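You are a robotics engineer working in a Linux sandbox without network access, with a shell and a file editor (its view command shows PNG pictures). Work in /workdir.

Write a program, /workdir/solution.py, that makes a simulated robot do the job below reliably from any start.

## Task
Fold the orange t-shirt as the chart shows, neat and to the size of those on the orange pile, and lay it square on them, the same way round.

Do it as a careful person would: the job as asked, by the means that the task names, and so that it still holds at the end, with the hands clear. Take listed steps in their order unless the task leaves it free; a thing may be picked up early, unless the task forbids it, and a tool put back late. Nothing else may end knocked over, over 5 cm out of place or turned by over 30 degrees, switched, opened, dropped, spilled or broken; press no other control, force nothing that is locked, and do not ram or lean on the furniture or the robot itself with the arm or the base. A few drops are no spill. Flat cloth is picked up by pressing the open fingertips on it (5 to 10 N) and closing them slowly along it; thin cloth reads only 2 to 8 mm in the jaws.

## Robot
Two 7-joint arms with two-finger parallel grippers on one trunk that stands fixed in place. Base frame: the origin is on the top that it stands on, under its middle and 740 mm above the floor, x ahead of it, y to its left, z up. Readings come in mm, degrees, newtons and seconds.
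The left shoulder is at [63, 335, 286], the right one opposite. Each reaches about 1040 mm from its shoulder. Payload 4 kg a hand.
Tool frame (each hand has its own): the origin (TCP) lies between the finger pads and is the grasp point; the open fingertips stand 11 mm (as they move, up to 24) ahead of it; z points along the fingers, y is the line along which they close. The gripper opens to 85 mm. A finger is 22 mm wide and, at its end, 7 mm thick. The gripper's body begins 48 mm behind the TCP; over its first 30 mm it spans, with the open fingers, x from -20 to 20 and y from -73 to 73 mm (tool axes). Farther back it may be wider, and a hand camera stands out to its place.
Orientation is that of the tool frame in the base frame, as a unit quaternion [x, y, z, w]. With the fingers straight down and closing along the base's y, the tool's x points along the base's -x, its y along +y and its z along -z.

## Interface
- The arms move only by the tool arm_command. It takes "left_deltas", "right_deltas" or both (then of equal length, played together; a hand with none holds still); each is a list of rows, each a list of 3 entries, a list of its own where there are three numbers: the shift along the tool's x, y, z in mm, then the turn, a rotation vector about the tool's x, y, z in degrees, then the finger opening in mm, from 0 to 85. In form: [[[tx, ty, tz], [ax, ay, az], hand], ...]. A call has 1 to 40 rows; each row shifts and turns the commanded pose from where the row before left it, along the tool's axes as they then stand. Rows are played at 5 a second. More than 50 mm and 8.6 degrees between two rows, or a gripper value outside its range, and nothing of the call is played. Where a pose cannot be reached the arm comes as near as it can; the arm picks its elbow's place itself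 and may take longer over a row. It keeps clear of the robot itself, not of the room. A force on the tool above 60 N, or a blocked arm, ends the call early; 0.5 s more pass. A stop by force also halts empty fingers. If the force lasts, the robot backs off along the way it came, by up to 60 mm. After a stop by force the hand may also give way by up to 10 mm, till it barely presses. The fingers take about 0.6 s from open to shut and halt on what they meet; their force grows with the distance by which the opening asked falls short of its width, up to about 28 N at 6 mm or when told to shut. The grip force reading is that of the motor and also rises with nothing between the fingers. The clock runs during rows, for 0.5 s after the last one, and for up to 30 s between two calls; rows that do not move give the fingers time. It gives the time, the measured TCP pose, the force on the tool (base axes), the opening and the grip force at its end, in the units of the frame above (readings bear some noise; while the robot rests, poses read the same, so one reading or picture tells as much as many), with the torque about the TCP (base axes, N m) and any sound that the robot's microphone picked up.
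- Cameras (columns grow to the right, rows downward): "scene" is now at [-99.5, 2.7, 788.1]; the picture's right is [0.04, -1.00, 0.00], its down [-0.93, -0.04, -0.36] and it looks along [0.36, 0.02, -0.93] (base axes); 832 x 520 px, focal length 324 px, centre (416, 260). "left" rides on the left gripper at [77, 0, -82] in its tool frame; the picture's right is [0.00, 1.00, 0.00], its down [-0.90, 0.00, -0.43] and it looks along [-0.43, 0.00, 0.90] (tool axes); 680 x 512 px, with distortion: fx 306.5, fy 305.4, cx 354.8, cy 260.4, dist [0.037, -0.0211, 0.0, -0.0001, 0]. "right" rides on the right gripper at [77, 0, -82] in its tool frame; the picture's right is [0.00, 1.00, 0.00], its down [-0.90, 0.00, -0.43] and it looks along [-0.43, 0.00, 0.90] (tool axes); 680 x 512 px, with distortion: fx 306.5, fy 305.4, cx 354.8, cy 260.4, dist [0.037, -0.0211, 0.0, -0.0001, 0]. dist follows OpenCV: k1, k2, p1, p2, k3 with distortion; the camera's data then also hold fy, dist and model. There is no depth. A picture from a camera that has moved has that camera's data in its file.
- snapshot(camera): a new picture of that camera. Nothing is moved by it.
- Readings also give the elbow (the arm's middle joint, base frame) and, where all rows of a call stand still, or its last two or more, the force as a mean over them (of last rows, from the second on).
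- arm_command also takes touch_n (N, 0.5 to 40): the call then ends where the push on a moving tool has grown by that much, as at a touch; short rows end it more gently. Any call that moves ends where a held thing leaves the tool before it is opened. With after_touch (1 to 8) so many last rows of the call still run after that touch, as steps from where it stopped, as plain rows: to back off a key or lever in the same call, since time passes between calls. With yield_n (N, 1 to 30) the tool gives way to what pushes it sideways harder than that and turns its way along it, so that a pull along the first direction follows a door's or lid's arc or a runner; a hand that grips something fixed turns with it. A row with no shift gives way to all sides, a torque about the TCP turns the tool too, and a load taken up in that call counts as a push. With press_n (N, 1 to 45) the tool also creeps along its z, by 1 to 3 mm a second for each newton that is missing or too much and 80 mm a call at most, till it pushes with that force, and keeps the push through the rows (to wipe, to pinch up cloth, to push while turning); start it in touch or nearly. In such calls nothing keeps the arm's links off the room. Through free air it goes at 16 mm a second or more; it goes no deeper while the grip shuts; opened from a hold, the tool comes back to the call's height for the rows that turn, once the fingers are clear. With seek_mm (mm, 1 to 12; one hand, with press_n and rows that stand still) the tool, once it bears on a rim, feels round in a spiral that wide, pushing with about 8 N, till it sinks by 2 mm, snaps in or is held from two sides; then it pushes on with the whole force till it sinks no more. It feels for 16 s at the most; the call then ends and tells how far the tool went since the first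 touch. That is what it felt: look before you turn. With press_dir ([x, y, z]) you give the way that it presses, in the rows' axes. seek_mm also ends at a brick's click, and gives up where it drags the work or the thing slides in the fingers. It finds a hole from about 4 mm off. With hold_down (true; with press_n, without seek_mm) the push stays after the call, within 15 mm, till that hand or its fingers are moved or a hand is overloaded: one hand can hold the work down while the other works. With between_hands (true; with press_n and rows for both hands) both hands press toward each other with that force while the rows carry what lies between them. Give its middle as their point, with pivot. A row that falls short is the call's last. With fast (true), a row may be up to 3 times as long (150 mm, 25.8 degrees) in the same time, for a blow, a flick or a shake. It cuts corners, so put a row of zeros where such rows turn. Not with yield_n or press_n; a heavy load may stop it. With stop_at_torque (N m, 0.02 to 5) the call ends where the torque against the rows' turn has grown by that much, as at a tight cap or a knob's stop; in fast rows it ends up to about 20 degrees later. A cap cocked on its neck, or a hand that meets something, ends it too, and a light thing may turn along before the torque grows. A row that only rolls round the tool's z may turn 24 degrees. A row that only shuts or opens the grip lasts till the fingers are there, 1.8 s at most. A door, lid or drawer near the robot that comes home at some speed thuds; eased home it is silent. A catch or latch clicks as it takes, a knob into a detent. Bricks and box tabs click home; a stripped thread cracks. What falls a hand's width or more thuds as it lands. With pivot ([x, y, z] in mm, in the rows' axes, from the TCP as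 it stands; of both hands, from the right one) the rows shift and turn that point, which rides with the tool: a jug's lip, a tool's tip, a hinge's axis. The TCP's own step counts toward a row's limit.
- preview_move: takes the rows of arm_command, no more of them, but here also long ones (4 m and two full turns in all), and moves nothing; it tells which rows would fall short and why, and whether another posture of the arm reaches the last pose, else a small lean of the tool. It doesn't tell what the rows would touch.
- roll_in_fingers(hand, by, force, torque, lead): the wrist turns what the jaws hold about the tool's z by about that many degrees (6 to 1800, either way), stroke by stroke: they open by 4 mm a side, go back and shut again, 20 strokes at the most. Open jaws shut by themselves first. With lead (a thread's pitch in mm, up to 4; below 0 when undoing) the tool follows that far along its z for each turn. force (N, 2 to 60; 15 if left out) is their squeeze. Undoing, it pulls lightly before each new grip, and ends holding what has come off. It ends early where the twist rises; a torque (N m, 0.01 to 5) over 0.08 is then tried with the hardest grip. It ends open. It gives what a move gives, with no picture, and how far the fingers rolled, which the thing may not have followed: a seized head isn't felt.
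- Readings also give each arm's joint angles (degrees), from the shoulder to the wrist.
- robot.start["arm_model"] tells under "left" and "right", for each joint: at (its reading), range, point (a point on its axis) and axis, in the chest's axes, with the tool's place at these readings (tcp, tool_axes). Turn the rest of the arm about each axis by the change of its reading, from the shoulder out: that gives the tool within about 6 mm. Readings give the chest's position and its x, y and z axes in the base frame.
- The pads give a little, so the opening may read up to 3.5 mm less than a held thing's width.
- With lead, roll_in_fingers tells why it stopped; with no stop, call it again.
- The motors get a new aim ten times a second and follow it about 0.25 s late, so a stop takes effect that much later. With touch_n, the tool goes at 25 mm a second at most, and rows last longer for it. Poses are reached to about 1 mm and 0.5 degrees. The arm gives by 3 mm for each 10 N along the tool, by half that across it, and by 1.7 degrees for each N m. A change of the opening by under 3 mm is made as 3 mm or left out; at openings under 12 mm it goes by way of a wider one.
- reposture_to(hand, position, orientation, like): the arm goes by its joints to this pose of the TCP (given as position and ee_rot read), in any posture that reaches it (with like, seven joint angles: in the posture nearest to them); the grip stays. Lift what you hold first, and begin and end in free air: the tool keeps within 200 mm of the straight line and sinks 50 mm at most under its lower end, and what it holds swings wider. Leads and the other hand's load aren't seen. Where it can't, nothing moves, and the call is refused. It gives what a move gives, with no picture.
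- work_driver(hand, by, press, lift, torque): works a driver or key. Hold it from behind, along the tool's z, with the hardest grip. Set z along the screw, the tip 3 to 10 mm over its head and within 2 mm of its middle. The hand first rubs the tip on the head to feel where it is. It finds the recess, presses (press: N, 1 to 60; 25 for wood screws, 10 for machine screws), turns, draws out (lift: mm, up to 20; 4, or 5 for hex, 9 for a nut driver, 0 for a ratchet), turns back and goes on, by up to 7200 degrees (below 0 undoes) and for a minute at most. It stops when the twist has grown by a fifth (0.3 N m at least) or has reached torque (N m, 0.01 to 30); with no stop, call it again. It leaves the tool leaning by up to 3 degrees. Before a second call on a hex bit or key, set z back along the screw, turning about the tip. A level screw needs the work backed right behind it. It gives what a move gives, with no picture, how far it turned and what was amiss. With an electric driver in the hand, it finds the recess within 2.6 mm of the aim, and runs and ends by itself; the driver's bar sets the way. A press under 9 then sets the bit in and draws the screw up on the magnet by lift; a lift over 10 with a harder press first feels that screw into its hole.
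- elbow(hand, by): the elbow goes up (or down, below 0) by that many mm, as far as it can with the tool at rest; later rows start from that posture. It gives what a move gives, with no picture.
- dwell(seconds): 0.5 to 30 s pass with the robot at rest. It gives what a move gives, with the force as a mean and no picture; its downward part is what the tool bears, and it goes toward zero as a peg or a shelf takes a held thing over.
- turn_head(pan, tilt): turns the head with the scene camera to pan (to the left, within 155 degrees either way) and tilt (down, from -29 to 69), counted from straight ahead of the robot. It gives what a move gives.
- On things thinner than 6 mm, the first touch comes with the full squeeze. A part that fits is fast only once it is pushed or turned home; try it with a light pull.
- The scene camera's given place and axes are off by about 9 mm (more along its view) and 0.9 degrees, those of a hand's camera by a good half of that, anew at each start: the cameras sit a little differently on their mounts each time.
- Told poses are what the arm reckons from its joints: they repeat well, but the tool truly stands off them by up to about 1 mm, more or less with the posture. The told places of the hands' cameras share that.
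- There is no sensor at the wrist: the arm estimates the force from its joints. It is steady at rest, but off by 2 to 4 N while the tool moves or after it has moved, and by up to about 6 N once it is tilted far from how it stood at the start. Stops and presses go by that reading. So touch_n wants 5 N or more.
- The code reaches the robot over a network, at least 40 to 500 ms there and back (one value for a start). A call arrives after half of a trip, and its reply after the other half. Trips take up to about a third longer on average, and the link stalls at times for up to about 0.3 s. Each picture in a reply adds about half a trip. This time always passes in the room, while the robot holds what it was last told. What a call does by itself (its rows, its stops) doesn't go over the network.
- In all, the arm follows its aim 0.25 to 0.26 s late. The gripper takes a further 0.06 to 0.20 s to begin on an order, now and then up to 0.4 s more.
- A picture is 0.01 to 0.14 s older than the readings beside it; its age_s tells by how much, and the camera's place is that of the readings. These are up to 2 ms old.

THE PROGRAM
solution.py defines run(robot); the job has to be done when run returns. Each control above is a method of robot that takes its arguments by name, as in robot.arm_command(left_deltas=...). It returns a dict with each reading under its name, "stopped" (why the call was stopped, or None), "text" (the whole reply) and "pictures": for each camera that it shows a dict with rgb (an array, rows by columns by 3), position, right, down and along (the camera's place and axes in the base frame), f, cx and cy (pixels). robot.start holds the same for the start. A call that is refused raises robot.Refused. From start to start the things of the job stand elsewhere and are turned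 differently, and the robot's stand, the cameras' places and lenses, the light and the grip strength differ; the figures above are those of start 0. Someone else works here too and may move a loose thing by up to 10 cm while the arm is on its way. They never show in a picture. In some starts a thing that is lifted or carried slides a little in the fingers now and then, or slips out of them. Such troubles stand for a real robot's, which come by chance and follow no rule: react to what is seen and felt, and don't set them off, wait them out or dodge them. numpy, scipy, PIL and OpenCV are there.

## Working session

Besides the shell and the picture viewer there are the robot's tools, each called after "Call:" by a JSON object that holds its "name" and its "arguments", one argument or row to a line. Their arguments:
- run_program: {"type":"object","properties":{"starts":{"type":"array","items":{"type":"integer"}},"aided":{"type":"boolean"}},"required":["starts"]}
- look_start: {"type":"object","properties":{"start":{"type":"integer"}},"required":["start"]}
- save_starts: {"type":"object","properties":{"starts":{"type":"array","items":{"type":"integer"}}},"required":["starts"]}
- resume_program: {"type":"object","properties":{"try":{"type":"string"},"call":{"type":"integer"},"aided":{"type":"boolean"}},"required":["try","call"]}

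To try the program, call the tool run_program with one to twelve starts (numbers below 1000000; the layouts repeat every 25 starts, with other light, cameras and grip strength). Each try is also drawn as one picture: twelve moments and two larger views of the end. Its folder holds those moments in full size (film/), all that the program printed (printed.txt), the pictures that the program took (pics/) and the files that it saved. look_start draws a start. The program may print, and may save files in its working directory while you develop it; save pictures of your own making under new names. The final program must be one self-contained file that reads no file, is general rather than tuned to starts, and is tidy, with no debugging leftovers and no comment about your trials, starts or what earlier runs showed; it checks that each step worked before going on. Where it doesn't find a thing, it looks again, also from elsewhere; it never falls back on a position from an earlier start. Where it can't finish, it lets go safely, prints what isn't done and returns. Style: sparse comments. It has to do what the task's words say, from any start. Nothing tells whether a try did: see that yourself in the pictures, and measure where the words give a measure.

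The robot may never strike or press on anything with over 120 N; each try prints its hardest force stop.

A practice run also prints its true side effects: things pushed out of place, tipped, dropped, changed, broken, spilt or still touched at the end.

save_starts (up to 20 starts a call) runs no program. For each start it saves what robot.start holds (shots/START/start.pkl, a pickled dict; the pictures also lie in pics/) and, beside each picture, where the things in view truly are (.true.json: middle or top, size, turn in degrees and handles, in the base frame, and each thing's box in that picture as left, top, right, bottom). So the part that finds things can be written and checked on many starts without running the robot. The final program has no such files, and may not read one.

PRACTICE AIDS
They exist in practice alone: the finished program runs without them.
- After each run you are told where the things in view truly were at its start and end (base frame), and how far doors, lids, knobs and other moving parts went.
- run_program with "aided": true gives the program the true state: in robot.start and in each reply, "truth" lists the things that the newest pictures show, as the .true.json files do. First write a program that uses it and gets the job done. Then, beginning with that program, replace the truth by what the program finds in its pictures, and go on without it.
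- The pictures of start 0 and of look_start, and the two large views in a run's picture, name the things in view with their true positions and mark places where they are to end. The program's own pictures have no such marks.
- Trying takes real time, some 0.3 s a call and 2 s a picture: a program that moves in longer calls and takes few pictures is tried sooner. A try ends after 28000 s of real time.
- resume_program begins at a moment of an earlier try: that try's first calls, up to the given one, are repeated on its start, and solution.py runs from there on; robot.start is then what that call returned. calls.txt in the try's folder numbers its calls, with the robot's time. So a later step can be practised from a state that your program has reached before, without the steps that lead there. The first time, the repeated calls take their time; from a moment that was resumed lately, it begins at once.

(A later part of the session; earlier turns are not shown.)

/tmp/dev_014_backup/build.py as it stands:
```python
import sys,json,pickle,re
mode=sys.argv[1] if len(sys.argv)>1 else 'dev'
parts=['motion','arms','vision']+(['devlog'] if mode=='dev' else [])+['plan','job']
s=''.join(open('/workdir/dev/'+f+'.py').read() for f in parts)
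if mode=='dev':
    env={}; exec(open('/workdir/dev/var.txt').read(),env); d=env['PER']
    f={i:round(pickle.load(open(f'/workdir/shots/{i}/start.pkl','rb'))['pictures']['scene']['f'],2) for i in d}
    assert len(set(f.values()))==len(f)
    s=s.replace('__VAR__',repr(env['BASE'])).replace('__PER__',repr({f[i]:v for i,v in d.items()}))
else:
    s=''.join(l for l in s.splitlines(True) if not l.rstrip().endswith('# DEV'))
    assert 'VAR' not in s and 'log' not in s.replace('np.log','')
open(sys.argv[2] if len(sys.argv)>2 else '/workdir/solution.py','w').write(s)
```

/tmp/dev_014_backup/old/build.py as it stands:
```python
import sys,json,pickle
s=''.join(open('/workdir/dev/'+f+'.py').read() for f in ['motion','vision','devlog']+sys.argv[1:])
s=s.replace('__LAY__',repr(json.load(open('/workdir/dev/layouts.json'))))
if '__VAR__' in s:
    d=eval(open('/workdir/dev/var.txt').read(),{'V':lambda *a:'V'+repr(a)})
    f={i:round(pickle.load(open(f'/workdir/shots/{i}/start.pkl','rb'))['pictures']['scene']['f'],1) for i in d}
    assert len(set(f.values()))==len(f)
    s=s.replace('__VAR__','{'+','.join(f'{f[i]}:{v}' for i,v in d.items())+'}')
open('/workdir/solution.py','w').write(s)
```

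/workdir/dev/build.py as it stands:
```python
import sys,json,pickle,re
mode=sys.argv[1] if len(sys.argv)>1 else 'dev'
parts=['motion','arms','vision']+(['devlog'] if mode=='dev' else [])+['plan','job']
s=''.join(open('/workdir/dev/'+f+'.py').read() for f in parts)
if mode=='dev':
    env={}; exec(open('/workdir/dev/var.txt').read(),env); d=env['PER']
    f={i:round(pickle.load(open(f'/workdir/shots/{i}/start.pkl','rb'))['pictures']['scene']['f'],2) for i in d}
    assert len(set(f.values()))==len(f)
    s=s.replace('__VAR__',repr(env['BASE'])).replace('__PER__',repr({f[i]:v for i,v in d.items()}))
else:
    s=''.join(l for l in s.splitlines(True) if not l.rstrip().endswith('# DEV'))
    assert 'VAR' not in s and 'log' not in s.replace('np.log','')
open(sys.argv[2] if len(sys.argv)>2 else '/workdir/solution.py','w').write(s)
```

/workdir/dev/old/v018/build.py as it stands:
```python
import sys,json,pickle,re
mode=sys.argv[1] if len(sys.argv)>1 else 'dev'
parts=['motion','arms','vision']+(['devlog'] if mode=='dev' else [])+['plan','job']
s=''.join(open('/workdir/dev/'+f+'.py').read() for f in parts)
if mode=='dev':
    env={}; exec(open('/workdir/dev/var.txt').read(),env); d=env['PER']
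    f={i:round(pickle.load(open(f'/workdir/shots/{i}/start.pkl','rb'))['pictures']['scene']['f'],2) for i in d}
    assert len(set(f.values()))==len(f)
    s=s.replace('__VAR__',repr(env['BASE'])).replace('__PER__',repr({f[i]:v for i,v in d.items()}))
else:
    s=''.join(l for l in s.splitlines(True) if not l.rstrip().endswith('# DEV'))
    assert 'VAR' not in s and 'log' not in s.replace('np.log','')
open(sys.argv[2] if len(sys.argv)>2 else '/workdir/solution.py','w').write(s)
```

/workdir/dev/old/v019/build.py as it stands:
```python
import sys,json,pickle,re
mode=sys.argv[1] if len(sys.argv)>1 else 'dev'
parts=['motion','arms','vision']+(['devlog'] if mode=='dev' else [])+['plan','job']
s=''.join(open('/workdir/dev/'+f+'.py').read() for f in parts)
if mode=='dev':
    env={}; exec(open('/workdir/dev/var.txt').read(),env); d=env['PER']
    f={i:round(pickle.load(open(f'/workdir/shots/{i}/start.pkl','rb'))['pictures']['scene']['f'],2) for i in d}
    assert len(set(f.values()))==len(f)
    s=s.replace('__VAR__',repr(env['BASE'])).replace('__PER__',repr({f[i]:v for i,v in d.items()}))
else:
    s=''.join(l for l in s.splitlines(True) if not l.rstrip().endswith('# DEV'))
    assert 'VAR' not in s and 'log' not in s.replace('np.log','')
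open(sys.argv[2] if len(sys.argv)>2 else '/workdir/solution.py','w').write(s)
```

```bash
cd /workdir; cat dev/job.py
```

```text
# ---------------------------------------------------------------- the job

def placed(views, error, z):
    """Where the pixels that go with each view lie on the level z, given the camera's error."""
    return np.array([View(view.picture, error).ground(pixels, z) for view, pixels in views])


class Job:
    def __init__(self, robot):
        self.robot, self.arms = robot, Arms(robot)
        self.errors, self.tries, self.place = {camera: np.zeros(6) for camera in ("scene", *HANDS)}, 0, None

    def look(self, camera):
        reply = self.robot.snapshot(camera=camera)
        self.last = reply  # DEV
        return View(reply["pictures"][camera], self.errors[camera])

    @staticmethod
    def parked():
        places = {h: vec(380, 1.45 * SHOULDER[h][1], 330) for h in HANDS}
        return {h: np.r_[p, heading(h, p) + 180, 0, 0] for h, p in places.items()}

    def park(self):
        goals = self.parked()
        if all(norm(self.arms.pose[h][:3] - goals[h][:3]) < 15 for h in HANDS):
            return
        if not self.arms.travel(goals, hold=PARKED):
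            raise Failed("the arms could not get out of the way")
        self.arms.unwind()

    def overhead(self, hand, point, turn):
        """A picture by that hand, turned that far from its easiest pose."""
        yaw = heading(hand, point) + 180 + turn
        self.arms.travel({**self.parked(), hand: np.r_[point - 45 * way(yaw), 320, yaw, 0, 0]}, {hand: 85.}, ROUGHLY)
        return self.look(hand)

    def find_shirt(self):
        for pan in (0, -35, 35):
            self.robot.turn_head(pan=pan, tilt=69)
            view = self.look("scene")
            hem = find_hem(view)
            edge = hem and front_edge(view, np.r_[POSTS, hull(hem.outline)])
            if edge:
                return view, hem, edge
        raise Failed("the loose shirt's hem and the table's edge were not found")

    def view_pile(self, guess):
        """Two opposite views of the pile, each with the pixel of its print; None where there is no pile."""
        self.hand, views = min(HANDS, key=lambda h: norm(guess - SHOULDER[h][:2])), []
        for turn in (-90, 90, -60, 120):
            view = self.overhead(self.hand, guess, turn)
            pile = find_pile(view, 35., guess)
            if pile:
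                views.append((view, view.pixels(raised(pile.mark, 35.))))
                guess = pile.frame.origin
            if len(views) == 2:
                return views
            if not views and turn > 0:
                return None

    def search_pile(self, scene, hem, edge):
        """Tries the other orange patches, of which the trunk may hide much."""
        patches = [p for p in scene.outlines(30., 1200.) if depth_in(hem.outline, p.mean(0)) < -20]
        patches.sort(key=lambda p: -area(p) / max(edge.local(p.mean(0))[0], 200))
        while patches:
            near = [norm(p.mean(0) - patches[0].mean(0)) < 230 for p in patches]
            guess = cv2.minEnclosingCircle(np.vstack([p for p, k in zip(patches, near) if k]).astype(np.float32))[0]
            patches = [p for p, k in zip(patches, near) if not k]
            views = self.view_pile(vec(*guess))
            if views:
                return views
        raise Failed("the pile was not found")

    def measure_pile(self, views):
        error = self.errors[self.hand]
        mark = placed(views, error, self.top).mean(0)
        a, b = (find_pile(View(view.picture, error), self.top - 8, mark) for view, _ in views)
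        frame = Frame((a.frame.origin + b.frame.origin) / 2, angle(a.frame.u + b.frame.u))
        self.pile = Folded(frame, (a.length + b.length) / 2, (a.width + b.width) / 2, mark)
        self.crease = self.pile.width / 2 + 2

    def view_hem(self, hand, hem):
        """Views by that hand from different sides, each with the pixels of the hem's corners."""
        middle, line = hem.corners.mean(0), hem.corners[1] - hem.corners[0]
        square, views = np.clip((angle(line) - 90 - heading(hand, middle)) % 180, 45, 135), []
        for turn, shift in ((square, 80), (square, -80), (square - 180, -80), (-100, 0), (100, 0)):
            view = self.overhead(hand, middle + shift * unit(line), turn)
            seen = find_hem(view)
            if seen and norm(seen.corners - hem.corners).max() < 70:
                views.append((view, view.pixels(raised(seen.corners, 3.))))
            if len(views) == 3:
                break
        log('   hem views', hand, len(views))  # DEV
        if not views:
            raise Failed("the hem's corners were not seen from above")
        return views

    def survey(self):
        """Finds the things and corrects the cameras: all their views have to agree with each other."""
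        self.park()
        scene, hem, edge = self.find_shirt()
        piles = self.search_pile(scene, hem, edge)
        hems = {h: self.view_hem(h, hem) for h in sorted(HANDS, key=lambda h: h != self.hand)}
        hems["scene"] = [(scene, scene.pixels(raised(hem.corners, 3.)))]
        doubt = np.r_[np.outer((.6, .6, 1), (7, 7, 12, .7, .7, .7)).ravel(), 20]

        def split(x):
            return dict(zip(hems, x[:18].reshape(3, 6))), 40 + x[18]

        def misfit(x):
            errors, top = split(x)
            groups = np.vstack([placed(hems[c], errors[c], 3.) for c in hems]), placed(piles, errors[self.hand], top)
            return np.concatenate([*((group - group.mean(0)).ravel() for group in groups), x / doubt])

        fit = least_squares(misfit, np.zeros(19))
        self.errors, self.top = split(fit.x)
        log('   misfit', np.round(np.sqrt((fit.fun[:-19] ** 2).mean()), 2))  # DEV
        self.measure_pile(piles)
        scene = View(scene.picture, self.errors["scene"])
        self.hem = find_hem(scene)
        on_table = np.r_[POSTS, hull(self.hem.outline), self.pile_corners(0.)[:, :2]]
        self.edge = front_edge(scene, on_table) or edge
        clutter = self.clutter(scene)
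        self.table = Table(self.edge, on_table, self.pile, clutter, scene.place)
        self.table_args = self.edge, on_table, self.pile, clutter, scene.place  # DEV
        log_survey(self, scene, piles, hems, self.hem.corners, clutter)  # DEV
        self.side, self.first, self.second = plan_sides(self.table, self.arms, self.hem, self.crease)

    def pile_corners(self, z, margin=0.):
        return raised(box_corners(self.pile, margin), z)

    def clutter(self, scene):
        """Other coloured things, the chart's drawings among them, are taken to stand upright about that height."""
        points = []
        for patch in scene.outlines(150., 150., View.coloured):
            point = patch.mean(0)
            behind = scene.ground(scene.pixels(raised(point, 150.)), 0.)
            known = depth_in(self.hem.outline, behind) > -40 or norm(behind - self.pile.frame.origin) < 230
            if area(patch) < 8000 and not known and self.edge.local(behind)[0] > 0 and norm(point) < 800:
                points.append(point)
                if capsule_gap(raised(point, 280.)[None], np.zeros(1), self.arms.obstacles + TRUNK).min() > 10:
                    self.arms.obstacles.append((raised(point, 0.), raised(point, 270.), 62))
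        return points

    def without_pile(self, view):
        return view.blanked(np.r_[self.pile_corners(0., 14.), self.pile_corners(self.top, 14.)])

    def watch(self):
        """A new picture of the table, with the hands out of the way."""
        self.park()
        self.scene = self.without_pile(self.look("scene"))
        return self.scene

    def outline(self):
        """The shirt's outline, bridged where the camera post hides it."""
        loops = self.watch().outlines(4., 12000.)
        if not loops:
            raise Failed("the shirt is not to be seen")
        loop = min(loops, key=lambda o: norm(o.mean(0) - self.frame.at(240)))
        return along(loop[(abs(loop[:, 1]) > 42) | (loop[:, 0] > 112)], 2.)

    def note(self, tag): log_truth(tag, self.last), log_view(tag, View(self.last['pictures']['scene'], self.errors['scene']))  # DEV
    def locate_spread(self, side):
        """Finds the shirt anew; gives its outline in its own frame. A failed try may have left that side awry."""
        loop = self.outline()
        self.frame = find_spread(loop, self.frame, side * (self.tries == 0))
        return self.frame.local(loop)

    def locate_strip(self, folded=(-1, 1)):
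        """The same for a shirt with those sides folded in."""
        loop = self.outline()
        self.frame = find_strip(loop, self.frame, folded, self.crease)
        return self.frame.local(loop)

    def hover(self, move):
        """Brings the hands over the grips, and makes sure that the shirt has not been moved meanwhile."""
        poses = self.arms.hover(move)
        grid = spots(move.grips).mean(0) + lattice(*[np.arange(-300, 301, 4)] * 2)
        was, now = (view.sample(view.orange(), grid, 0.) > .5 for view in (self.scene, self.without_pile(self.look("scene"))))
        log('   moved', (now & ~ndimage.binary_dilation(was, iterations=3)).sum())  # DEV
        if (now & ~ndimage.binary_dilation(was, iterations=3)).sum() > 120 and self.tries < 2:
            raise Failed("the shirt has been moved")
        return poses

    def play(self, move, step):
        self.arms.take(move, self.hover(move), step)
        self.arms.lay(move, step)

    def shove(self, move):
        """Slides the shirt; its frame goes along with the hands, however far they get."""
        poses = self.hover(move)
        self.arms.push(move, poses)
        ends = (np.array([pose[h][:2] for h in poses]) for pose in (poses, self.arms.pose))
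        before, after = (Frame((a + b) / 2, angle(b - a)) for a, b in ends)
        self.frame = Frame(after.world(before.local(self.frame.origin)), self.frame.degrees + wrap(after.degrees - before.degrees))

    def loose_hem(self):
        view = self.watch()
        hem = find_hem(view) or find_hem(view, 7) or find_hem(view, 12)
        if hem is None:
            raise Failed("the hem's corners are not to be seen")
        return hem

    def spread(self):
        hem = self.loose_hem()
        stop = plan_spread(self.arms, hem, self.first)[1]
        if stop:
            self.play(spreading(hem, stop, partly=True), 36.)
            hem = self.loose_hem()
            self.note('stop')  # DEV
        self.play(spreading(hem, self.first), 36.)
        self.frame = self.first
        points = self.locate_spread(self.side)
        self.note('flat'); log('spread', I(np.ptp(points, axis=0)), I(area(points) / 1000), I(self.first.local(self.frame.at(240))))  # DEV
        if np.ptp(points[:, 0]) < LENGTH - 45 or area(points) < .65 * area(OUTLINE):
            raise Failed("the shirt does not lie flat")

    def on_table(self, points, side, margin):
        """Moves points in from that side of the shirt till they lie that far inside the table's edge."""
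        over = (margin - self.edge.local(self.frame.world(points))[:, 0]).clip(0)
        return points - np.outer(over / max(abs(self.frame.v @ self.edge.u), .5), vec(0, side))

    def fold_side(self, side):
        points, crease = self.locate_spread(side), self.crease
        sleeve = self.on_table(points[abs(points[:, 0] - SLEEVE[0]) < 22], side, 20)
        points = self.on_table(vec((20, border(points, 1, side, 20, 120)(20)), sleeve[(side * sleeve[:, 1]).argmax()]), side, 14)
        log('side', side, I(self.frame.origin), I(self.frame.degrees), I(points))  # DEV
        if (side * points[:, 1]).min() < crease:
            raise Failed("a side of the shirt is out of reach")
        self.play(side_fold(self.frame, points, side, crease, 5. * (side != self.side)), 25.)
        points = self.frame.local(self.outline())
        self.note('drag' if side == self.side else 'strip')  # DEV
        flank = [side * border(points, 1, side, u - 30, u + 30)(u) for u in (40, 160, 280, 410)]
        log('crease', I(flank))  # DEV
        if max(flank) > crease + 35:
            raise Failed("a side of the shirt is not folded in")

    def slide(self, goal, folded=(-1, 1)):
        """Slides the shirt, which has those sides folded in, to the goal."""
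        self.locate_strip(folded)
        self.shove(strip_slide(self.frame, goal, self.crease))
        self.locate_strip(folded)
        self.note('half' if len(folded) == 1 else 'moved')  # DEV
        log('slid', I(goal.local(self.frame.at(vec(0, LENGTH)))))  # DEV
        if norm(goal.at(vec(0, LENGTH)) - self.frame.at(vec(0, LENGTH))).max() > (25, 35, 60)[self.tries]:
            raise Failed("the shirt did not come along")

    def fold_hem(self):
        self.locate_strip()
        place, pull = plan_hem(self.table, self.arms, self.frame, self.crease)
        if apart(place, self.frame):
            self.slide(place)
        points = self.locate_strip()
        frame = self.frame
        log('strip', [I(border(points, 1, s, u - 30, u + 30)(u)) for s in (-1, 1) for u in (40, 160, 280, 410)], log_neck(frame, points))  # DEV
        if points[:, 0].max() < 330:
            raise Failed("the shirt does not lie at its full length")
        v = vec(*[border(points, 1, side, 10, 90)(20) - 20 * side for side in (-1, 1)])
        points = np.c_[np.clip([border(points, 0, -1, .85 * at - 22, .85 * at + 22)(at) for at in v], -15, 25), v]
        log('hem', I(points))  # DEV
        expected = shoulders_after(frame, pull)
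        move = hem_fold(frame, points, pull, expected)
        self.arms.take(move, self.hover(move), 24.)
        if min(self.arms.held()) < (1.7, 1.7, 1)[self.tries]:
            raise Failed("a layer of the hem stayed on the table")
        self.arms.carry(move, 24., stop=-2)
        shoulders = expected
        with suppress(Failed):
            shoulders = find_shoulders([self.look(h) for h in HANDS], expected)
        log_truth('lift', self.last)  # DEV
        log('shoulders', pull, I(expected.local(shoulders.origin)), I(shoulders.degrees - frame.degrees))  # DEV
        self.arms.lay(hem_fold(frame, points, pull, shoulders), 22., start=-2)
        self.frame = Frame(shoulders.at(-107), shoulders.degrees)

    def view_folded(self):
        """The folded shirt from above, and its outline in its own frame."""
        self.watch()
        view = self.without_pile(self.overhead(self.hand, self.frame.origin, (0., 50., -50.)[self.tries]))
        self.seen = view; log_truth('pack', self.last)  # DEV
        loops = view.outlines(12., 25000.)
        if not loops:
            raise Failed("the folded shirt is not to be seen")
        loop = min(loops, key=lambda o: norm(o.mean(0) - self.frame.origin))
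        box = find_folded(loop, self.frame.degrees)
        if max(abs(box.length - self.pile.length - 15), abs(box.width - self.pile.width - 10)) > 50:
            raise Failed("the shirt is not folded to the pile's size")
        self.frame = box.frame
        return box, box.frame.local(loop)

    def bring_round(self):
        """Slides the folded shirt till it is seen where the hands can take it well; gives that view of it."""
        for _ in range(4):
            box, points = self.view_folded()
            log_view('pack0', self.seen, box.frame, 12.) if not self.place else 0; log('folded', I(box.frame.origin), I(box.frame.degrees), I([box.length, box.width]))  # DEV
            if not self.place or apart(self.place, box.frame, 45.):
                self.place, self.end = plan_lift(self.table, self.arms, box, self.pile, self.top)
                if apart(self.place, box.frame):
                    self.shove(pack_slide(box.frame, self.place))
                    continue
            return box, points
        raise Failed("the shirt did not come along")

    def stack(self):
        self.park()
        views = self.view_pile(self.pile.frame.origin)
        if not views:
            raise Failed("the pile is gone")
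        self.measure_pile(views)
        log('pile', I(self.pile.frame.origin), round(self.pile.frame.degrees, 1), I([self.pile.length, self.pile.width]))  # DEV
        box, points = self.bring_round()
        frame, v = facing(box.frame, self.end), vec(-84, 84)
        ends = vec(*[border(self.end * points, 0, 1, at - 12, at + 12)(at) for at in v])
        # The hem may hide the shoulders, which slope away from the collar.
        shortest = np.minimum(ends, box.length / 2 - .45 * (abs(v) - COLLAR_TIP) * (self.end > 0))
        pins = np.c_[shortest - (51 if self.end > 0 else 42) - 4 * self.tries, v]
        goal = facing(Frame(self.pile.frame.at(4.), self.pile.frame.degrees), self.end)
        move = transfer(frame, pins, min((ends - pins[:, 0]).max() + 8, 76), goal, self.top)
        move = move if self.end > 0 else move._replace(wraps=0.)
        log('pack', I(box.frame.origin), I(box.frame.degrees), I([box.length, box.width]), I(ends), I(pins), I(move.bite))  # DEV
        self.n = getattr(self, 'n', 0) + 1  # DEV
        log_view(f'pack{self.n}', self.seen, box.frame, 12., frame.world(np.r_[pins, np.c_[ends, v]]))  # DEV
        self.park()
        self.arms.take(move, self.hover(move), 26.)
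        views, patch = [self.look(h) for h in HANDS], lattice(np.arange(-10, 32, 2), np.arange(-30, 31, 2))
        left = [lying(views, frame.world(pin + patch), 3.).mean() for pin in pins]
        held = self.arms.held()
        log('left behind', np.round(left, 2), held); log_truth('up', self.last)  # DEV
        [(log_view(f'up{self.n}{h[0]}', w, box.frame, 3., frame.world(pins)), cv2.imwrite(f'o_raw{self.n}{h[0]}.png', w.rgb[..., ::-1])) for h, w in zip(HANDS, views)]  # DEV
        if max(left) > (.3, .3, .6)[self.tries] or min(held) < (3.5, 3.5, 2.5)[self.tries]:
            raise Failed("a layer of the shirt stayed on the table")
        self.arms.carry(move, 26., stop=-4)
        self.robot.dwell(seconds=1)
        peek(self, 'hang')  # DEV
        self.arms.hook = lambda: peek(self, 'laid')  # DEV
        self.arms.lay(move, 22., start=-4)

    def smooth(self):
        """The far hand cannot wipe its corner flat as it lets go, so the near one strokes it out."""
        self.park()
        view = self.overhead(self.hand, self.pile.frame.origin, 0.); log_truth('before', self.last); log_view('before', view, self.pile.frame, self.top + 18, self.pile_corners(0.)); self.park()  # DEV
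        frame, (far,) = facing(self.pile.frame, self.end), set(HANDS) - {self.hand}
        side = np.sign(frame.local(SHOULDER[far])[1])
        u, z = vec(8, 8, 35, 138, 138), self.top + vec(70, 38, 24, 18, 70)
        points = np.vstack([raised(frame.at(u, side * v), z) for v in (78, 40)])
        if 'lanes' in VAR: points = np.vstack([raised(frame.at(u, side * v), z + vec(0, 0, 1, 1, 0) * VAR['higher']) for v in VAR['lanes']])  # DEV
        self.arms.stroke(self.hand, points, frame.degrees, far, raised(frame.at(-68, side * 58), self.top + 20))

    def inspect(self):
        self.park()
        pile = self.pile
        view = self.overhead(self.hand, pile.frame.origin, (0., 60., -60.)[self.tries])
        top = find_pile(view, self.top + 18, pile.frame.origin)
        log_truth('end', self.last); log_view('end', view, self.pile.frame, self.top + 18, self.pile_corners(0.))  # DEV
        log('end', top and (I(self.pile.frame.local(top.frame.origin)), round(wrap(top.frame.degrees - self.pile.frame.degrees), 1), I([top.length, top.width]), I(self.pile.frame.local(top.mark) - self.pile.frame.local(self.pile.mark))))  # DEV
        if self.tries == 0: log_stereo(self)  # DEV
        self.park()
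        if not top or abs(pile.frame.local(box_corners(top)) - pile.frame.local(box_corners(pile))).max() > 25:
            raise Failed("the shirt does not lie square on the pile")

    def attempt(self, step, *args):
        """A step that fails is undone, as far as the hands still hold it, and begun again with a new look."""
        if checkpoint(self, step.__name__ + str(args[-1:])): return  # DEV
        for self.tries in range(3):
            try:
                return step(*args)
            except Failed:
                log('RETRY', step.__name__, __import__('sys').exc_info()[1])  # DEV
                self.arms.put_back()
                if self.tries == 2:
                    raise

    def work(self):
        self.attempt(self.survey)
        self.attempt(self.spread)
        self.attempt(self.fold_side, self.side)
        if apart(self.first, self.second):
            self.attempt(self.slide, self.second, [self.side])
        self.attempt(self.fold_side, -self.side)
        self.attempt(self.fold_hem)
        self.attempt(self.bring_round)
        self.attempt(self.stack)
        with suppress(Failed):
            self.smooth()
        self.attempt(self.inspect)


def run(robot):
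    VAR.update(PER.get(round(robot.start['pictures']['scene']['f'], 2), {})); log('VAR', VAR)  # DEV
    job = Job(robot)
    if VAR.get('exec'): return exec(open(VAR['exec']).read(), globals(), locals())  # DEV
    try:
        job.work()
    except (Failed, robot.Refused) as trouble:
        print("Not done:", trouble)
        log('FAILED', trouble)  # DEV
        job.arms.let_go()
        with suppress(Failed, robot.Refused):
            job.park()
```

Call:
{"name": "run_program", "arguments": {
  "starts": [1],
  "aided": true
}}

```text
start 1: the program ran to its end; ended at 35 s after 15 calls; force stops 0; side effects: none; picture: runs/032_start1/film.png
truly, at the start (base frame, mm): orange t-shirt middle [284.0, -190.0, 23.0], its own corners (two of the hem, then the upper outer ends) [[253.0, 26.0, 2.0], [509.0, -178.0, 2.0], [267.0, -296.0, 1.0], [194.0, -254.0, 1.0]], the middle of its top edge [271.0, -256.0, 34.0], 38% lying open; folded orange t-shirt middle [573.0, -408.0, 31.0], turned 156.0 degrees; folded orange t-shirt middle [579.0, -411.0, 10.0], turned 153.0 degrees; folding chart middle [47.0, -558.0, 133.0], turned 138.0 degrees
truly, at the end (base frame, mm): orange t-shirt middle [284.0, -190.0, 23.0], its own corners (two of the hem, then the upper outer ends) [[253.0, 26.0, 2.0], [509.0, -178.0, 2.0], [267.0, -296.0, 1.0], [194.0, -254.0, 1.0]], the middle of its top edge [271.0, -256.0, 34.0], 38% lying open; folded orange t-shirt middle [573.0, -408.0, 31.0], turned 156.0 degrees; folded orange t-shirt middle [579.0, -411.0, 10.0], turned 153.0 degrees; folding chart middle [47.0, -558.0, 133.0], turned 138.0 degrees
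time: 27.6
left_position: [330.4, 156.3, 15.6]
left_ee_rot: [0.947, -0.288, 0.043, 0.137]
left_ft_force: [0.9, 0.7, 7.0]
left_still pressing with: 7.5
left_wrist_torque: [-0.23, 0.29, -0.02]
left_gripper_width: 0.0
left_finger_force: 35.2
left_joint angles: [-0.2, 39.3, -23.7, 136.9, -45.7, 1.3, 61.6]
left_elbow: [325.0, 337.0, 613.0]
right_position: [330.5, -45.7, 131.9]
right_ee_rot: [0.991, 0.0, 0.0, -0.131]
right_ft_force: [0.4, 1.5, 1.1]
right_wrist_torque: [-0.36, 0.25, -0.25]
right_gripper_width: 0.0
right_finger_force: 35.6
right_joint angles: [21.1, 22.1, -20.1, 121.4, -8.9, 28.4, -31.7]
right_elbow: [208.1, -279.1, 677.0]
right joints allow a turn about the tool's z of: [200.0, -280.0]
chest position: [-0.1, 0.1, 286.0]
chest axes: [[1.0, 0.0, 0.0001], [0.0, 1.0, 0.0], [-0.0001, 0.0, 1.0]]
head pan, tilt: [-28.3, 68.8]
time: 29.2
left_position: [330.4, 156.3, 15.6]
left_ee_rot: [0.947, -0.289, 0.043, 0.137]
left_ft_force: [0.8, 0.6, 6.6]
left_mean force: [0.83, 0.64, 6.53]
left_still pressing with: 7.5
left_wrist_torque: [-0.23, 0.28, -0.01]
left_gripper_width: 0.0
left_finger_force: 35.7
left_joint angles: [-0.1, 39.3, -23.7, 136.9, -45.7, 1.2, 61.6]
left_elbow: [325.1, 336.1, 612.9]
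right_position: [330.5, -45.7, 132.2]
right_ee_rot: [0.991, 0.001, -0.001, -0.13]
right_ft_force: [0.6, 1.4, 1.3]
right_mean force: [0.55, 1.42, 1.27]
right_wrist_torque: [-0.33, 0.25, -0.25]
right_gripper_width: 0.0
right_finger_force: 36.3
right_joint angles: [21.2, 22.1, -20.1, 121.3, -8.8, 28.6, -31.7]
right_elbow: [208.1, -279.1, 677.0]
chest position: [-0.1, 0.1, 286.0]
chest axes: [[1.0, 0.0, 0.0001], [0.0, 1.0, 0.0], [-0.0001, 0.0, 1.0]]
head pan, tilt: [-28.3, 68.8]
```

```bash
cd /workdir; cat dev/devlog.py; cat /tmp/t3.py; cat /tmp/t4.py; cat /tmp/t1.py; cat dev/tp.py; cat dev/fk.py
```

```text
import time as _time
_T0=_time.time()
def log(*a):
    with open('log.txt','a') as f: print(*a,file=f)
def I(x): return str(np.round(np.asarray(x,float)).astype(int).tolist()).replace(' ','')
def log_move(arms,paths):
    l=arms.reply; o=f"t={l['time']:.1f} r={_time.time()-_T0:.0f} {l['stopped'] or ''}"; bad=False
    for h in paths:
        e=arms.pose[h]-paths[h][-1]; bad|=norm(e[:3])>9 or norm(e[3:])>5
        o+=f" | {h[0]} {I(arms.pose[h])} e{norm(e[:3]):.0f}/{norm(e[3:]):.0f} F{I(l[h+'_ft_force'])} w{l[h+'_gripper_width']}"
    log(o)
    odd=[x for x in l['text'].split('\n') if x and not x.startswith(('left_','right_','chest','head','time','left j','right j'))]
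    if l['stopped'] or bad or any('reach' in x or 'sound' in x for x in odd): log('   !!',I(l['left_joint angles']),I(l['right_joint angles']),I(arms.both()),odd)
def what(j,n_obst):
    nb=len(HAND_BALLS); nc=len(TRUNK)+n_obst; m=6+(nb+2)*nc+10+nb-1
    if j>=2*m: return f'pair {divmod(j-2*m,len(ARM_RADII))}'
    k=j%m
    return 'LR'[j//m]+' '+(['near','far','bend','roll','axis','behind'][k] if k<6 else f'ball/cap {divmod(k-6,nc)}' if k<6+(nb+2)*nc else 'post' if k<16+(nb+2)*nc else 'low')
def log_plan(rows,obst):
    s=strain(rows,obst)
    if s.max()>7:
        i,j=map(int,np.unravel_index(s.argmax(),s.shape))
        log(f'   plan strain {s.max():.0f} row {i+1}/{len(rows)} {what(j,len(obst))} at',I(rows[i]))
def truth(reply,name='orange t-shirt'):
    for x in reply.get('truth') or []:
        if x['name']==name: return x
def log_truth(tag,reply):
    x=truth(reply)
    if x: log('##',tag,"t=0",np.int32(x['own_corners']).tolist(),np.int32(x['neck']).tolist(),'top',x['top_z'],'c',np.int32(x['corners']).tolist())
def log_view(tag,view,frame=None,z=4.,marks=()):
    if frame is None: g=lattice(np.arange(600,-120,-1.5),np.arange(400,-440,-1.5)); px=lambda p:((400-p[1])/1.5,(600-p[0])/1.5)
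    else: g=frame.world(lattice(np.arange(170,-170,-1.),np.arange(170,-170,-1.))); px=lambda p:(170-frame.local(p)[1],170-frame.local(p)[0])
    im=np.ascontiguousarray(view.sample(view.rgb,g,z)[...,::-1])
    for p in marks: cv2.circle(im,tuple(int(round(x)) for x in px(p)),2,(255,255,0),-1)
    cv2.imwrite(f'o_{tag}.png',im)
def log_survey(job,scene,piles,hems,exact,clutter):
    p=job.pile; log('survey hand',job.hand,np.round(job.errors[job.hand],1).tolist(),np.round([job.errors[h] for h in HANDS if h!=job.hand][0],1).tolist(),'scene',np.round(job.errors['scene'],1).tolist(),'top %.1f'%job.top,'pile',I(p.frame.origin),round(p.frame.degrees,1),I([p.length,p.width]),I(p.frame.local(p.mark)),'edge',I(job.edge.origin@job.edge.u),round(job.edge.degrees,1),'clutter',I(clutter),len(job.arms.obstacles))
    x=truth(job.robot.start)
    if x: log('   hem err',I(exact-np.array(x['own_corners'])[:2,:2]))
    x=truth(job.robot.start,'folded orange t-shirt')
    if x: T=Frame(x['centre'],x['yaw']+90); log('   pile err',I(T.local(p.frame.origin)),round(wrap(p.frame.degrees-T.degrees),1))
    log_view('start',scene,marks=list(exact)+list(clutter)+list(job.pile_corners(0.)))
    for i,(v,_) in enumerate(piles): log_view(f'pile{i}',View(v.picture,job.errors[job.hand]),p.frame,job.top-8,job.pile_corners(0.))
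def peek(job,tag):
    if not truth(job.robot.start): return
    job.look('left')
    if not truth(job.last): job.look('right')
    log_truth(tag,job.last)
def log_hang(job):
    for c in ('scene',job.hand): cv2.imwrite(f'o_hang_{c[0] if c=="scene" else "h"}.png',job.look(c).rgb[...,::-1])
def log_side(job):
    h=job.hand; p=job.pile.frame.origin; yaw=heading(h,p)+180+100; yaw+=wrap(job.pile.frame.degrees-yaw+45)%90-45
    job.arms.travel({**job.parked(),h:np.r_[p-150*way(yaw),130,yaw,0,0]},{h:85.},ROUGHLY) if norm(p-150*way(yaw)-SHOULDER[h][:2])>200 else None
    cv2.imwrite('o_side.png',job.look(h).rgb[...,::-1])
def log_stereo(job):
    if not truth(job.robot.start): return
    h=job.hand; P=job.pile.frame; yaw=heading(h,P.origin)+180+90; views=[]
    for k in (-40,0,40):
        job.arms.travel({**job.parked(),h:np.r_[P.origin-25*way(yaw)+k*way(yaw+90),190,yaw,0,0]},{h:85.},ROUGHLY) if k==-40 else job.arms.follow({h:[(np.r_[P.origin-25*way(yaw)+k*way(yaw+90),190,yaw,0,0],ROUGHLY)]})
        views.append(job.look(h).picture)
    _pk.dump((views,job.errors[h],P.origin,P.degrees),open('stereo.pkl','wb'))
def log_votes(v):
    if v.shape[1]<100: return
    im=np.stack([127+127*v[0],127+127*v[-1],255*((v.max(0)>0)&(v.min(0)>=0))],-1); cv2.imwrite('o_votes.png',np.uint8(im[::-1,::-1]))
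def log_neck(frame,points):
    try: return 'neck '+I(frame.local(find_neck(frame.world(points),Frame(frame.at(LENGTH),frame.degrees)).origin))
    except Failed: return ''
import pickle as _pk
def checkpoint(job,name):
    """Saves the job's state before a step; on a resumed try, skips the steps before VAR['resume']."""
    if VAR.get('resume'):
        run,want=VAR['resume']
        if not hasattr(job,'resumed'):
            job.resumed=False; job.__dict__.update(_thaw(_pk.load(open(f'/workdir/runs/{run}/state_{want}.pkl','rb')))); job.arms.obstacles=job.obst
            job.table=Table(*job.table_args)
        if name==want: job.resumed=True
        if not job.resumed: return True
        if name==VAR.get('until'): raise SystemExit
    job.obst=job.arms.obstacles
    _pk.dump(_freeze({k:v for k,v in job.__dict__.items() if k not in ('robot','arms','last','seen','table','resumed','scene')}),open(f'state_{name}.pkl','wb'))
    log('STEP',name,'at',max(job.arms.reply['time'],getattr(job,'last',{}).get('time',0)))
def _freeze(x):
    if isinstance(x,Frame): return {'@':'Frame','a':[x.origin,x.degrees]}
    if hasattr(x,'_fields'): return {'@':type(x).__name__,'a':[_freeze(y) for y in x]}
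    if isinstance(x,dict): return {k:_freeze(v) for k,v in x.items()}
    return type(x)(_freeze(y) for y in x) if isinstance(x,(list,tuple)) else x
def _thaw(x):
    if isinstance(x,dict): return globals()[x['@']](*map(_thaw,x['a'])) if '@' in x else {k:_thaw(v) for k,v in x.items()}
    return type(x)(_thaw(y) for y in x) if isinstance(x,(list,tuple)) else x
VAR=__VAR__
PER=__PER__
exec(open('/workdir/dev/tp.py').read())
import glob,re
out=[]
for f in sorted(glob.glob('/workdir/runs/0[23][01679]_start*/log.txt')):
    if re.search('/02[01]_',f): continue
    step=''; best={}
    for l in open(f):
        if l.startswith('STEP'): step=l.split()[1]
        P=dict(re.findall(r'\| ([lr]) (\[.*?\])',l))
        if len(P)==2:
            a=arm_shape('left',np.array(eval(P['l']),float))[0]; b=arm_shape('right',np.array(eval(P['r']),float))[0]
            g=norm(a[:,None]-b)-ARM_RADII[:,None]-ARM_RADII
            g=g[11:,11:]; i=np.unravel_index(g.argmin(),g.shape)
            if g.min()<best.get(step,(999,))[0]: best[step]=(g.min(),f[14:-8],step,int(i[0])+11,int(i[1])+11,P['l'],P['r'],'BLOCKED' if 'blocked' in l else '')
    out+=best.values()
for o in sorted(out)[:45]: print(round(o[0]),*o[1:])
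exec(open('/workdir/dev/tp.py').read())
import glob,re
sys.path.insert(0,'/workdir/dev'); import fk
np.set_printoptions(precision=0,suppress=True)
for f in sorted(glob.glob('/workdir/runs/0[23]*_start*/log.txt')):
    if re.search('/02[0-3]_',f): continue
    step=''
    for l in open(f):
        if l.startswith('STEP'): step=l.split()[1]
        if l.startswith('take'): take=l.strip()
        if 'leant' in l or ('!!' in l and 'meet' in l):
            q=[eval(x) for x in re.findall(r'\[[-\d,]+\]',l)[:3]]
            a,b=fk.parts('left',q[0]),fk.parts('right',q[1])
            r=sorted((fk.seg(*a[i],*b[j])+(i,j) for i in a for j in b))
            P=np.array(q[2],float); A=arm_shape('left',P[:6])[0]; B=arm_shape('right',P[6:])[0]
            g=norm(A[:,None]-B)-ARM_RADII[:,None]-ARM_RADII
            print(f[14:-8],step,'LEANT' if 'leant' in l else 'meet',q[2],'drift',a['upper'][1]-A[13],b['upper'][1]-B[13],'model gap %.0f'%g.min(),np.unravel_index(g.argmin(),g.shape)[0],np.unravel_index(g.argmin(),g.shape)[1])
            print('     ',' | '.join('%s(%.1f)-%s(%.1f) %.0f'%(i,s,j,t,d) for d,s,t,i,j in r[:4]), take if 'leant' in l else '')
exec(open('/workdir/dev/tp.py').read())
job=loadjob('/workdir/runs/030_start219/state_bring_round().pkl',19)
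A=job.arms
for fr in (Frame([218,-83],-86),Frame([218.4,-83.4],-85.6),Frame([217.6,-82.6],-86.4),Frame([218.4,-82.6],-86.3)):
  for goal in (Frame(fr.origin+vec(-22,-24),fr.degrees+120),):
    A.pose=job.parked()
    mv=pack_slide(fr,goal)
    c,poses=A.choose(mv); print('choose',round(c),{h:I(p) for h,p in poses.items()})
    A.pose=dict(poses)
    ways=A.along(A.grasp(poses,mv),mv,poses)
    for spare,firm in ((0,False),(0,True),(2,True),(4,False),(4,True),(7,True)):
        path,legs,cost=A.route(ways,spare,firm=firm)
        r=rows_of(path,15.); s=strain(r,A.obstacles)
        print('  ',spare,firm,round(cost),len(r),round(s.max()),what(int(s.max(0).argmax()),len(A.obstacles)),I(r[-1]))
import sys,os,time,json
sys.path.insert(0,'/workdir/dev'); from mock import Mock
os.makedirs('/tmp/tp',exist_ok=True); os.chdir('/tmp/tp')
exec(open('/workdir/solution.py').read())
def loadjob(path,i):
    job=Job(Mock(i)); job.__dict__.update(_thaw(_pk.load(open(path,'rb')))); job.arms.obstacles=job.obst; job.table=Table(*job.table_args)
    job.arms.pose=job.parked(); return job
def draw(job,shapes,name='/workdir/pics/t.png',x=(900,-400),y=(700,-800)):
    T=job.table; g=lattice(np.arange(x[0],x[1],-2.),np.arange(y[0],y[1],-2.)); im=np.zeros(g.shape[:2]+(3,),np.uint8)
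    im[T.read(T.inside,g)>0]=220; im[T.read(T.free,g)<0]//=2; im[T.read(T.trunk,g)<0]=40
    px=lambda p:np.int32(np.c_[(y[0]-p[:,1])/2,(x[0]-p[:,0])/2])
    P=job.pile.frame
    cv2.polylines(im,[px(P.world([(115,0),(115,105),(-115,105),(-115,-105),(115,-105),(115,0),(0,0)]))],False,(0,160,0),2)
    for k,s in enumerate(shapes): cv2.polylines(im,[px(s)],True,[(255,0,0),(0,0,255),(0,140,255),(255,0,255),(0,0,0),(200,200,0)][k%6],2)
    cv2.imwrite(name,im)
import numpy as np,pickle,re,glob
from scipy.spatial.transform import Rotation as R
S=pickle.load(open('/workdir/shots/0/start.pkl','rb'))
def fk(h,q):
    m=S['arm_model'][h]; P=np.array(m['point']+[m['tcp']],float); A=np.array(m['axis'],float); T=np.array(m['tool_axes'],float).T
    for i in range(7):
        r=R.from_rotvec(A[i]/np.linalg.norm(A[i])*(q[i]-m['at'][i]),degrees=True)
        P[i+1:]=P[i]+r.apply(P[i+1:]-P[i]); A[i+1:]=r.apply(A[i+1:]) if i<6 else A[i+1:]; T=r.as_matrix()@T
    return P+[0,0,285.7],A,T
def seg(a,b,c,d):
    t=np.linspace(0,1,41)[:,None]; p=a+t*(b-a); q=c+t*(d-c); D=np.linalg.norm(p[:,None]-q,axis=-1); i,j=np.unravel_index(D.argmin(),D.shape); return D[i,j],t[i,0],t[j,0]
def parts(h,q):
    P,A,T=fk(h,q); z=T[:,2]; tcp=P[7]; cam=tcp+T@[77,0,-82]
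    return dict(col=(P[0]*[1,1,0],P[1]),upper=(P[1],P[3]),fore=(P[3],P[5]),wrist=(P[5],tcp-z*140),grip=(tcp-z*140,tcp-z*48),fing=(tcp-z*48,tcp+z*20),cam=(cam,cam-z*20),kcam=(tcp+T@[52,-30,-175],tcp+T@[52,30,-175]))
if __name__=='__main__':
  np.set_printoptions(precision=0,suppress=True)
  for f in sorted(glob.glob('/workdir/runs/012*/log.txt')):
    for l in open(f):
        q=re.findall(r'q(\[[-\d,]+\])',l)
        if len(q)==2:
            ql,qr=eval(q[0]),eval(q[1]); a,b=parts('left',ql),parts('right',qr)
            r=sorted((seg(*a[i],*b[j])+(i,j) for i in a for j in b))
            print(f.split('/')[-2][4:],' | '.join('%s(%.1f)-%s(%.1f) %.0f'%(i,s,j,t,d) for d,s,t,i,j in r[:5]))
```

```bash
cd /workdir; printf 'BASE={}\nPER={}\n' > dev/var.txt; python3 dev/build.py; python3 /tmp/t4.py 2>&1 | grep -A1 LEANT | cut -c1-330; nproc
```

```text
024_start9 bring_round() LEANT [218, -207, 17, 136, 20, -10, 177, -53, 10, 195, -7, 1] drift [-116.  -13.  -27.] [ 71. -42. -10.] model gap 21 11 11
      wrist(0.8)-wrist(0.9) 125 | wrist(0.9)-grip(0.0) 125 | grip(0.0)-grip(0.1) 126 | kcam(0.0)-kcam(1.0) 126 take 102 {'left': '[128,-21,21,36,-3,-2]', 'right': '[286,-2,20,96,0,0]'}
--
025_start0 slide([-1],) LEANT [34, -190, 13, 135, 7, -10, 112, 160, 8, 315, -10, 9] drift [46. -8. -6.] [ 39. -10.  -3.] model gap 25 13 13
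      cam(0.0)-col(0.5) 104 | fore(0.2)-fore(0.3) 120 | kcam(1.0)-col(0.8) 122 | upper(1.0)-fore(0.2) 132 take 139 {'right': '[170,154,13,322,-9,7]', 'left': '[139,-191,15,142,19,-15]'}
--
025_start23 slide([-1],) LEANT [183, -191, 6, 120, -1, -1, 12, 112, 5, 300, 3, 1] drift [65. 16. -8.] [-44.  -8.  -2.] model gap 21 13 12
      kcam(1.0)-col(0.7) 151 | kcam(1.0)-upper(0.0) 171 | wrist(0.0)-upper(0.2) 171 | fore(1.0)-upper(0.2) 171 take 37 {'right': '[49,191,15,314,-14,14]', 'left': '[284,-56,12,134,-3,3]'}
--
030_start219 bring_round() LEANT [181, -172, 15, 167, 23, -3, 219, -19, 11, 167, 4, 0] drift [-80.   1. -12.] [ 50. -18.  -7.] model gap 21 9 16
      kcam(0.0)-kcam(1.0) 123 | kcam(0.0)-wrist(0.7) 132 | cam(1.0)-kcam(1.0) 139 | kcam(0.0)-grip(0.0) 142 take  {'left': '[140,-79,20,94,0,0]', 'right': '[295,-68,20,94,0,0]'}
--
031_start19 bring_round() LEANT [177, -182, 14, 158, 20, -4, 237, -39, 12, 158, -2, 3] drift [-88.  -0. -14.] [ 58. -38.  -9.] model gap 22 9 16
      kcam(0.0)-kcam(1.0) 129 | kcam(0.0)-wrist(0.7) 133 | cam(1.0)-kcam(1.0) 140 | kcam(0.0)-grip(0.0) 141 take  {'left': '[161,-75,20,89,0,0]', 'right': '[317,-77,20,89,0,0]'}
031_start20 slide([-1],) LEANT [56, -194, 12, 136, 9, -11, 130, 157, 8, 315, -10, 8] drift [35. -1.  0.] [19. -6. -1.] model gap 28 9 16
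      cam(0.0)-col(0.5) 109 | fore(0.2)-fore(0.2) 119 | kcam(1.0)-col(0.8) 123 | upper(1.0)-fore(0.2) 134 take  {'right': '[171,151,13,319,-9,8]', 'left': '[124,-191,15,139,15,-13]'}
031_start20 bring_round() LEANT [174, -177, 14, 158, 19, -5, 235, -34, 10, 158, 0, 2] drift [-95.  -4. -19.] [ 62. -40.  -7.] model gap 26 9 16
      kcam(0.0)-kcam(1.0) 122 | kcam(0.0)-wrist(0.7) 126 | kcam(0.0)-grip(0.0) 134 | cam(1.0)-kcam(1.0) 135 take  {'left': '[135,-51,20,85,0,0]', 'right': '[291,-64,20,85,0,0]'}
--
031_start22 bring_round() LEANT [244, -211, 16, 188, 24, -10, 224, -56, 10, 188, 0, 0] drift [-116.  -12.  -25.] [ 67. -37. -10.] model gap 18 7 5
      kcam(0.0)-wrist(0.8) 88 | kcam(0.0)-grip(0.0) 95 | kcam(0.0)-kcam(1.0) 98 | cam(1.0)-kcam(1.0) 113 take  {'left': '[209,-158,20,90,0,0]', 'right': '[365,-159,20,90,0,0]'}
031_start22 bring_round() LEANT [242, -215, 100, 182, 27, -8, 274, -81, 144, 172, 2, 0] drift [-113.  -14.  -27.] [ 46. -36.  -5.] model gap 20 9 16
      kcam(0.0)-grip(0.1) 96 | kcam(0.0)-wrist(1.0) 97 | cam(1.0)-grip(0.7) 111 | cam(0.2)-fing(0.0) 114 take  {'left': '[209,-158,20,90,0,0]', 'right': '[365,-159,20,90,0,0]'}
2
```

```bash
cd /workdir; for s in 19 20 22; do echo == $s; grep -n -B7 -A4 leant runs/031_start$s/log.txt | cut -c1-260; done
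```

```text
== 19
143-take  {'left': '[161,-75,20,89,0,0]', 'right': '[317,-77,20,89,0,0]'}
144-t=385.2 r=2277  | l [261,177,259,141,0,0] e1/0 F[-2,-1,0] w19.7 | r [298,-70,209,154,-1,0] e1/1 F[-1,0,0] w19.9
145-t=387.7 r=2281  | l [160,-76,70,89,0,0] e1/0 F[-1,0,1] w19.7 | r [317,-78,69,89,0,0] e1/1 F[1,-2,0] w19.9
146-   elbow left [124,36] 1.8 [68,32,-11,109,9,40,6]
147-   moved 0
148-t=391.3 r=2300  | l [161,-75,21,89,0,0] e0/0 F[0,-1,0] w19.7 | r [316,-78,21,89,0,0] e0/0 F[1,-2,2] w19.9
149-t=395.3 r=2378 stopped in row 17 (left hand): the arm was blocked (forearm on the robot's body); the commanded pose is now the measured one | l [177,-182,14,158,20,-4] e43/44 F[2,0,4] w19.2 | r [237,-39,12,158,-2,3] e79/41 F[0,-1,4] w20.4
150:   !! [107,48,28,99,-2,32,-64] [40,35,-22,127,28,21,-106] [177,-182,14,158,20,-4,237,-39,12,158,-2,3] ['the left forearm leant on something, up to 36 N', 'stops so far: 1', "stopped in row 17 (left hand): the arm was blocked (forearm on the robot's body); 
151-   detour 4
152-t=400.2 r=2413  | l [244,37,177,173,14,-3] e1/0 F[0,-2,-1] w19.7 | r [322,-294,238,169,-10,10] e2/0 F[2,0,0] w19.9
153-t=403.2 r=2417  | l [379,478,329,204,0,0] e1/0 F[-2,-3,0] w19.7 | r [380,-479,330,155,0,0] e0/0 F[2,0,1] w19.9
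154-   elbow left [223,19] 2.7 [109,-6,132,94,5,82,-2]
== 20
67-   detour 4
68-t=179.8 r=931  | l [169,24,158,128,3,-16] e1/0 F[-1,1,-1] w19.9 | r [343,-116,229,238,-12,12] e1/0 F[-1,0,2] w19.9
69-t=183.1 r=935  | l [125,-192,65,139,15,-13] e1/0 F[-1,0,-1] w19.9 | r [168,150,64,319,-10,8] e3/1 F[-1,-1,1] w19.9
70-   elbow right [93,17] 1.8 [67,37,-4,101,-15,39,81]
71-   moved 0
72-t=186.2 r=944  | l [125,-191,16,139,16,-13] e1/1 F[-3,1,0] w19.9 | r [171,152,14,319,-9,8] e0/0 F[0,0,2] w19.9
73-t=189.3 r=995 stopped in row 13 (left hand): the arm was blocked (upper arm on the other arm); the commanded pose is now the measured one | l [56,-194,12,136,9,-11] e28/4 F[-1,0,-1] w19.9 | r [130,157,8,315,-10,8] e31/2 F[0,-1,2] w19.9
74:   !! [91,43,-9,103,36,28,-84] [71,43,-5,104,-16,30,75] [56,-194,12,136,9,-11,130,157,8,315,-10,8] ['the left upper arm leant on something, up to 63 N', 'hardest press of base, trunk or arm so far: 61 N', 'stops so far: 1', 'stopped in row 13 (left hand): t
75-   detour 4
76-t=193.4 r=1032  | l [185,76,192,164,6,-7] e1/0 F[-2,-1,1] w19.9 | r [339,99,285,274,-14,6] e2/0 F[0,0,0] w19.9
77-t=196.4 r=1036  | l [289,290,267,186,3,-3] e2/0 F[-1,0,-1] w19.9 | r [386,-161,333,216,-8,3] e2/0 F[1,0,2] w19.9
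78-t=198.7 r=1041  | l [381,478,330,205,0,0] e1/0 F[-2,0,0] w19.9 | r [378,-479,331,155,0,0] e2/0 F[2,0,1] w19.9
--
154-take  {'left': '[135,-51,20,85,0,0]', 'right': '[291,-64,20,85,0,0]'}
155-t=389.3 r=2052  | l [248,191,259,140,0,-1] e2/1 F[0,1,0] w19.9 | r [268,-51,212,156,0,1] e0/0 F[0,1,-1] w20.3
156-t=392.1 r=2056  | l [135,-51,70,85,0,0] e1/1 F[-1,1,0] w19.9 | r [291,-63,70,85,0,0] e1/0 F[1,1,1] w20.3
157-   elbow left [129,32] 1.9 [72,29,-10,115,8,37,8]
158-   moved 0
159-t=395.1 r=2064  | l [135,-51,21,86,0,0] e0/0 F[-1,0,1] w19.9 | r [290,-64,21,85,0,0] e1/0 F[-1,-1,1] w20.3
160-t=399.4 r=2147 stopped in row 18 (left hand): the arm was blocked (forearm on the robot's body); the commanded pose is now the measured one | l [174,-177,14,158,19,-5] e56/43 F[-2,2,1] w20.3 | r [235,-34,10,158,0,2] e62/37 F[0,-1,5] w20.3
161:   !! [108,48,30,101,-5,29,-62] [42,35,-21,127,31,21,-110] [174,-177,14,158,19,-5,235,-34,10,158,0,2] ['the left forearm leant on something, up to 33 N', 'hardest press of base, trunk or arm so far: 61 N', 'stops so far: 2', "stopped in row 18 (left hand):
162-   detour 4
163-t=401.3 r=2176 stopped in row 1 (left hand): the arm was blocked (arm near the robot's body); the commanded pose is now the measured one | l [174,-177,14,158,19,-5] e376/36 F[-2,2,1] w20.3 | r [234,-33,11,158,-1,2] e278/22 F[0,-1,3] w20.3
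164-   !! [108,48,30,101,-5,29,-62] [42,35,-21,127,31,21,-110] [174,-177,14,158,19,-5,234,-33,11,158,-1,2] ['hardest press of base, trunk or arm so far: 61 N', 'stops so far: 3', "stopped in row 1 (left hand): the arm was blocked (arm near the robot's body); t
165-t=404.7 r=2188  | l [275,130,207,192,28,-1] e1/0 F[-1,1,-2] w19.9 | r [424,-184,148,179,0,-5] e2/0 F[-1,0,0] w20.3
== 22
138-take  {'left': '[209,-158,20,90,0,0]', 'right': '[365,-159,20,90,0,0]'}
139-t=351.8 r=1831  | l [285,127,256,141,0,0] e2/0 F[-2,0,2] w19.4 | r [347,-155,205,145,0,0] e1/1 F[1,-2,0] w19.4
140-t=354.0 r=1834  | l [210,-159,70,90,0,0] e2/0 F[-1,0,2] w19.4 | r [365,-159,71,89,0,0] e1/0 F[-1,-1,3] w19.4
141-   elbow left [124,54] 1.6 [63,42,-16,90,14,50,6]
142-   moved 0
143-t=356.7 r=1843  | l [208,-157,21,89,0,0] e0/0 F[0,0,1] w19.4 | r [365,-158,21,90,0,0] e0/0 F[0,-2,1] w19.4
144-t=361.6 r=1932 stopped in row 20 (left hand): the arm was blocked (forearm on the robot's body); the commanded pose is now the measured one | l [244,-211,16,188,24,-10] e6/2 F[-1,0,2] w19.4 | r [224,-56,10,188,0,0] e11/2 F[-2,-1,2] w20.2
145:   !! [106,51,35,99,-8,23,-87] [42,35,-23,129,36,22,-87] [244,-211,16,188,24,-10,224,-56,10,188,0,0] ['the left forearm leant on something, up to 43 N', 'hardest press of base, trunk or arm so far: 36 N', 'stops so far: 1', "stopped in row 20 (left hand): 
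146-   detour 4
147-t=365.0 r=1974 stopped in row 6 (left hand): the arm was blocked (arm near the robot's body); the commanded pose is now the measured one | l [242,-215,100,182,27,-8] e201/11 F[-1,1,1] w19.4 | r [274,-81,144,172,2,0] e217/30 F[1,-2,0] w19.4
148:   !! [110,45,40,94,-2,36,-83] [23,16,-34,121,15,45,-74] [242,-215,100,182,27,-8,274,-81,144,172,2,0] ['the left forearm leant on something, up to 17 N', 'hardest press of base, trunk or arm so far: 36 N', 'stops so far: 2', "stopped in row 6 (left hand): 
149-   elbow left [118,24] 2.1 [93,40,10,94,32,40,-110]
150-t=370.8 r=1980  | l [297,55,189,193,16,-6] e2/0 F[0,0,1] w19.4 | r [373,-274,275,144,7,5] e1/0 F[0,-1,0] w19.4
151-t=373.4 r=1983  | l [381,480,330,204,0,0] e2/0 F[0,-1,0] w19.4 | r [381,-479,331,155,0,0] e1/0 F[0,-1,-1] w19.4
152-t=379.4 r=1991  | l [381,478,330,204,0,0] e1/0 F[-1,0,0] w19.4 | r [328,-290,386,191,0,0] e1/0 F[-1,-1,0] w85.3
```

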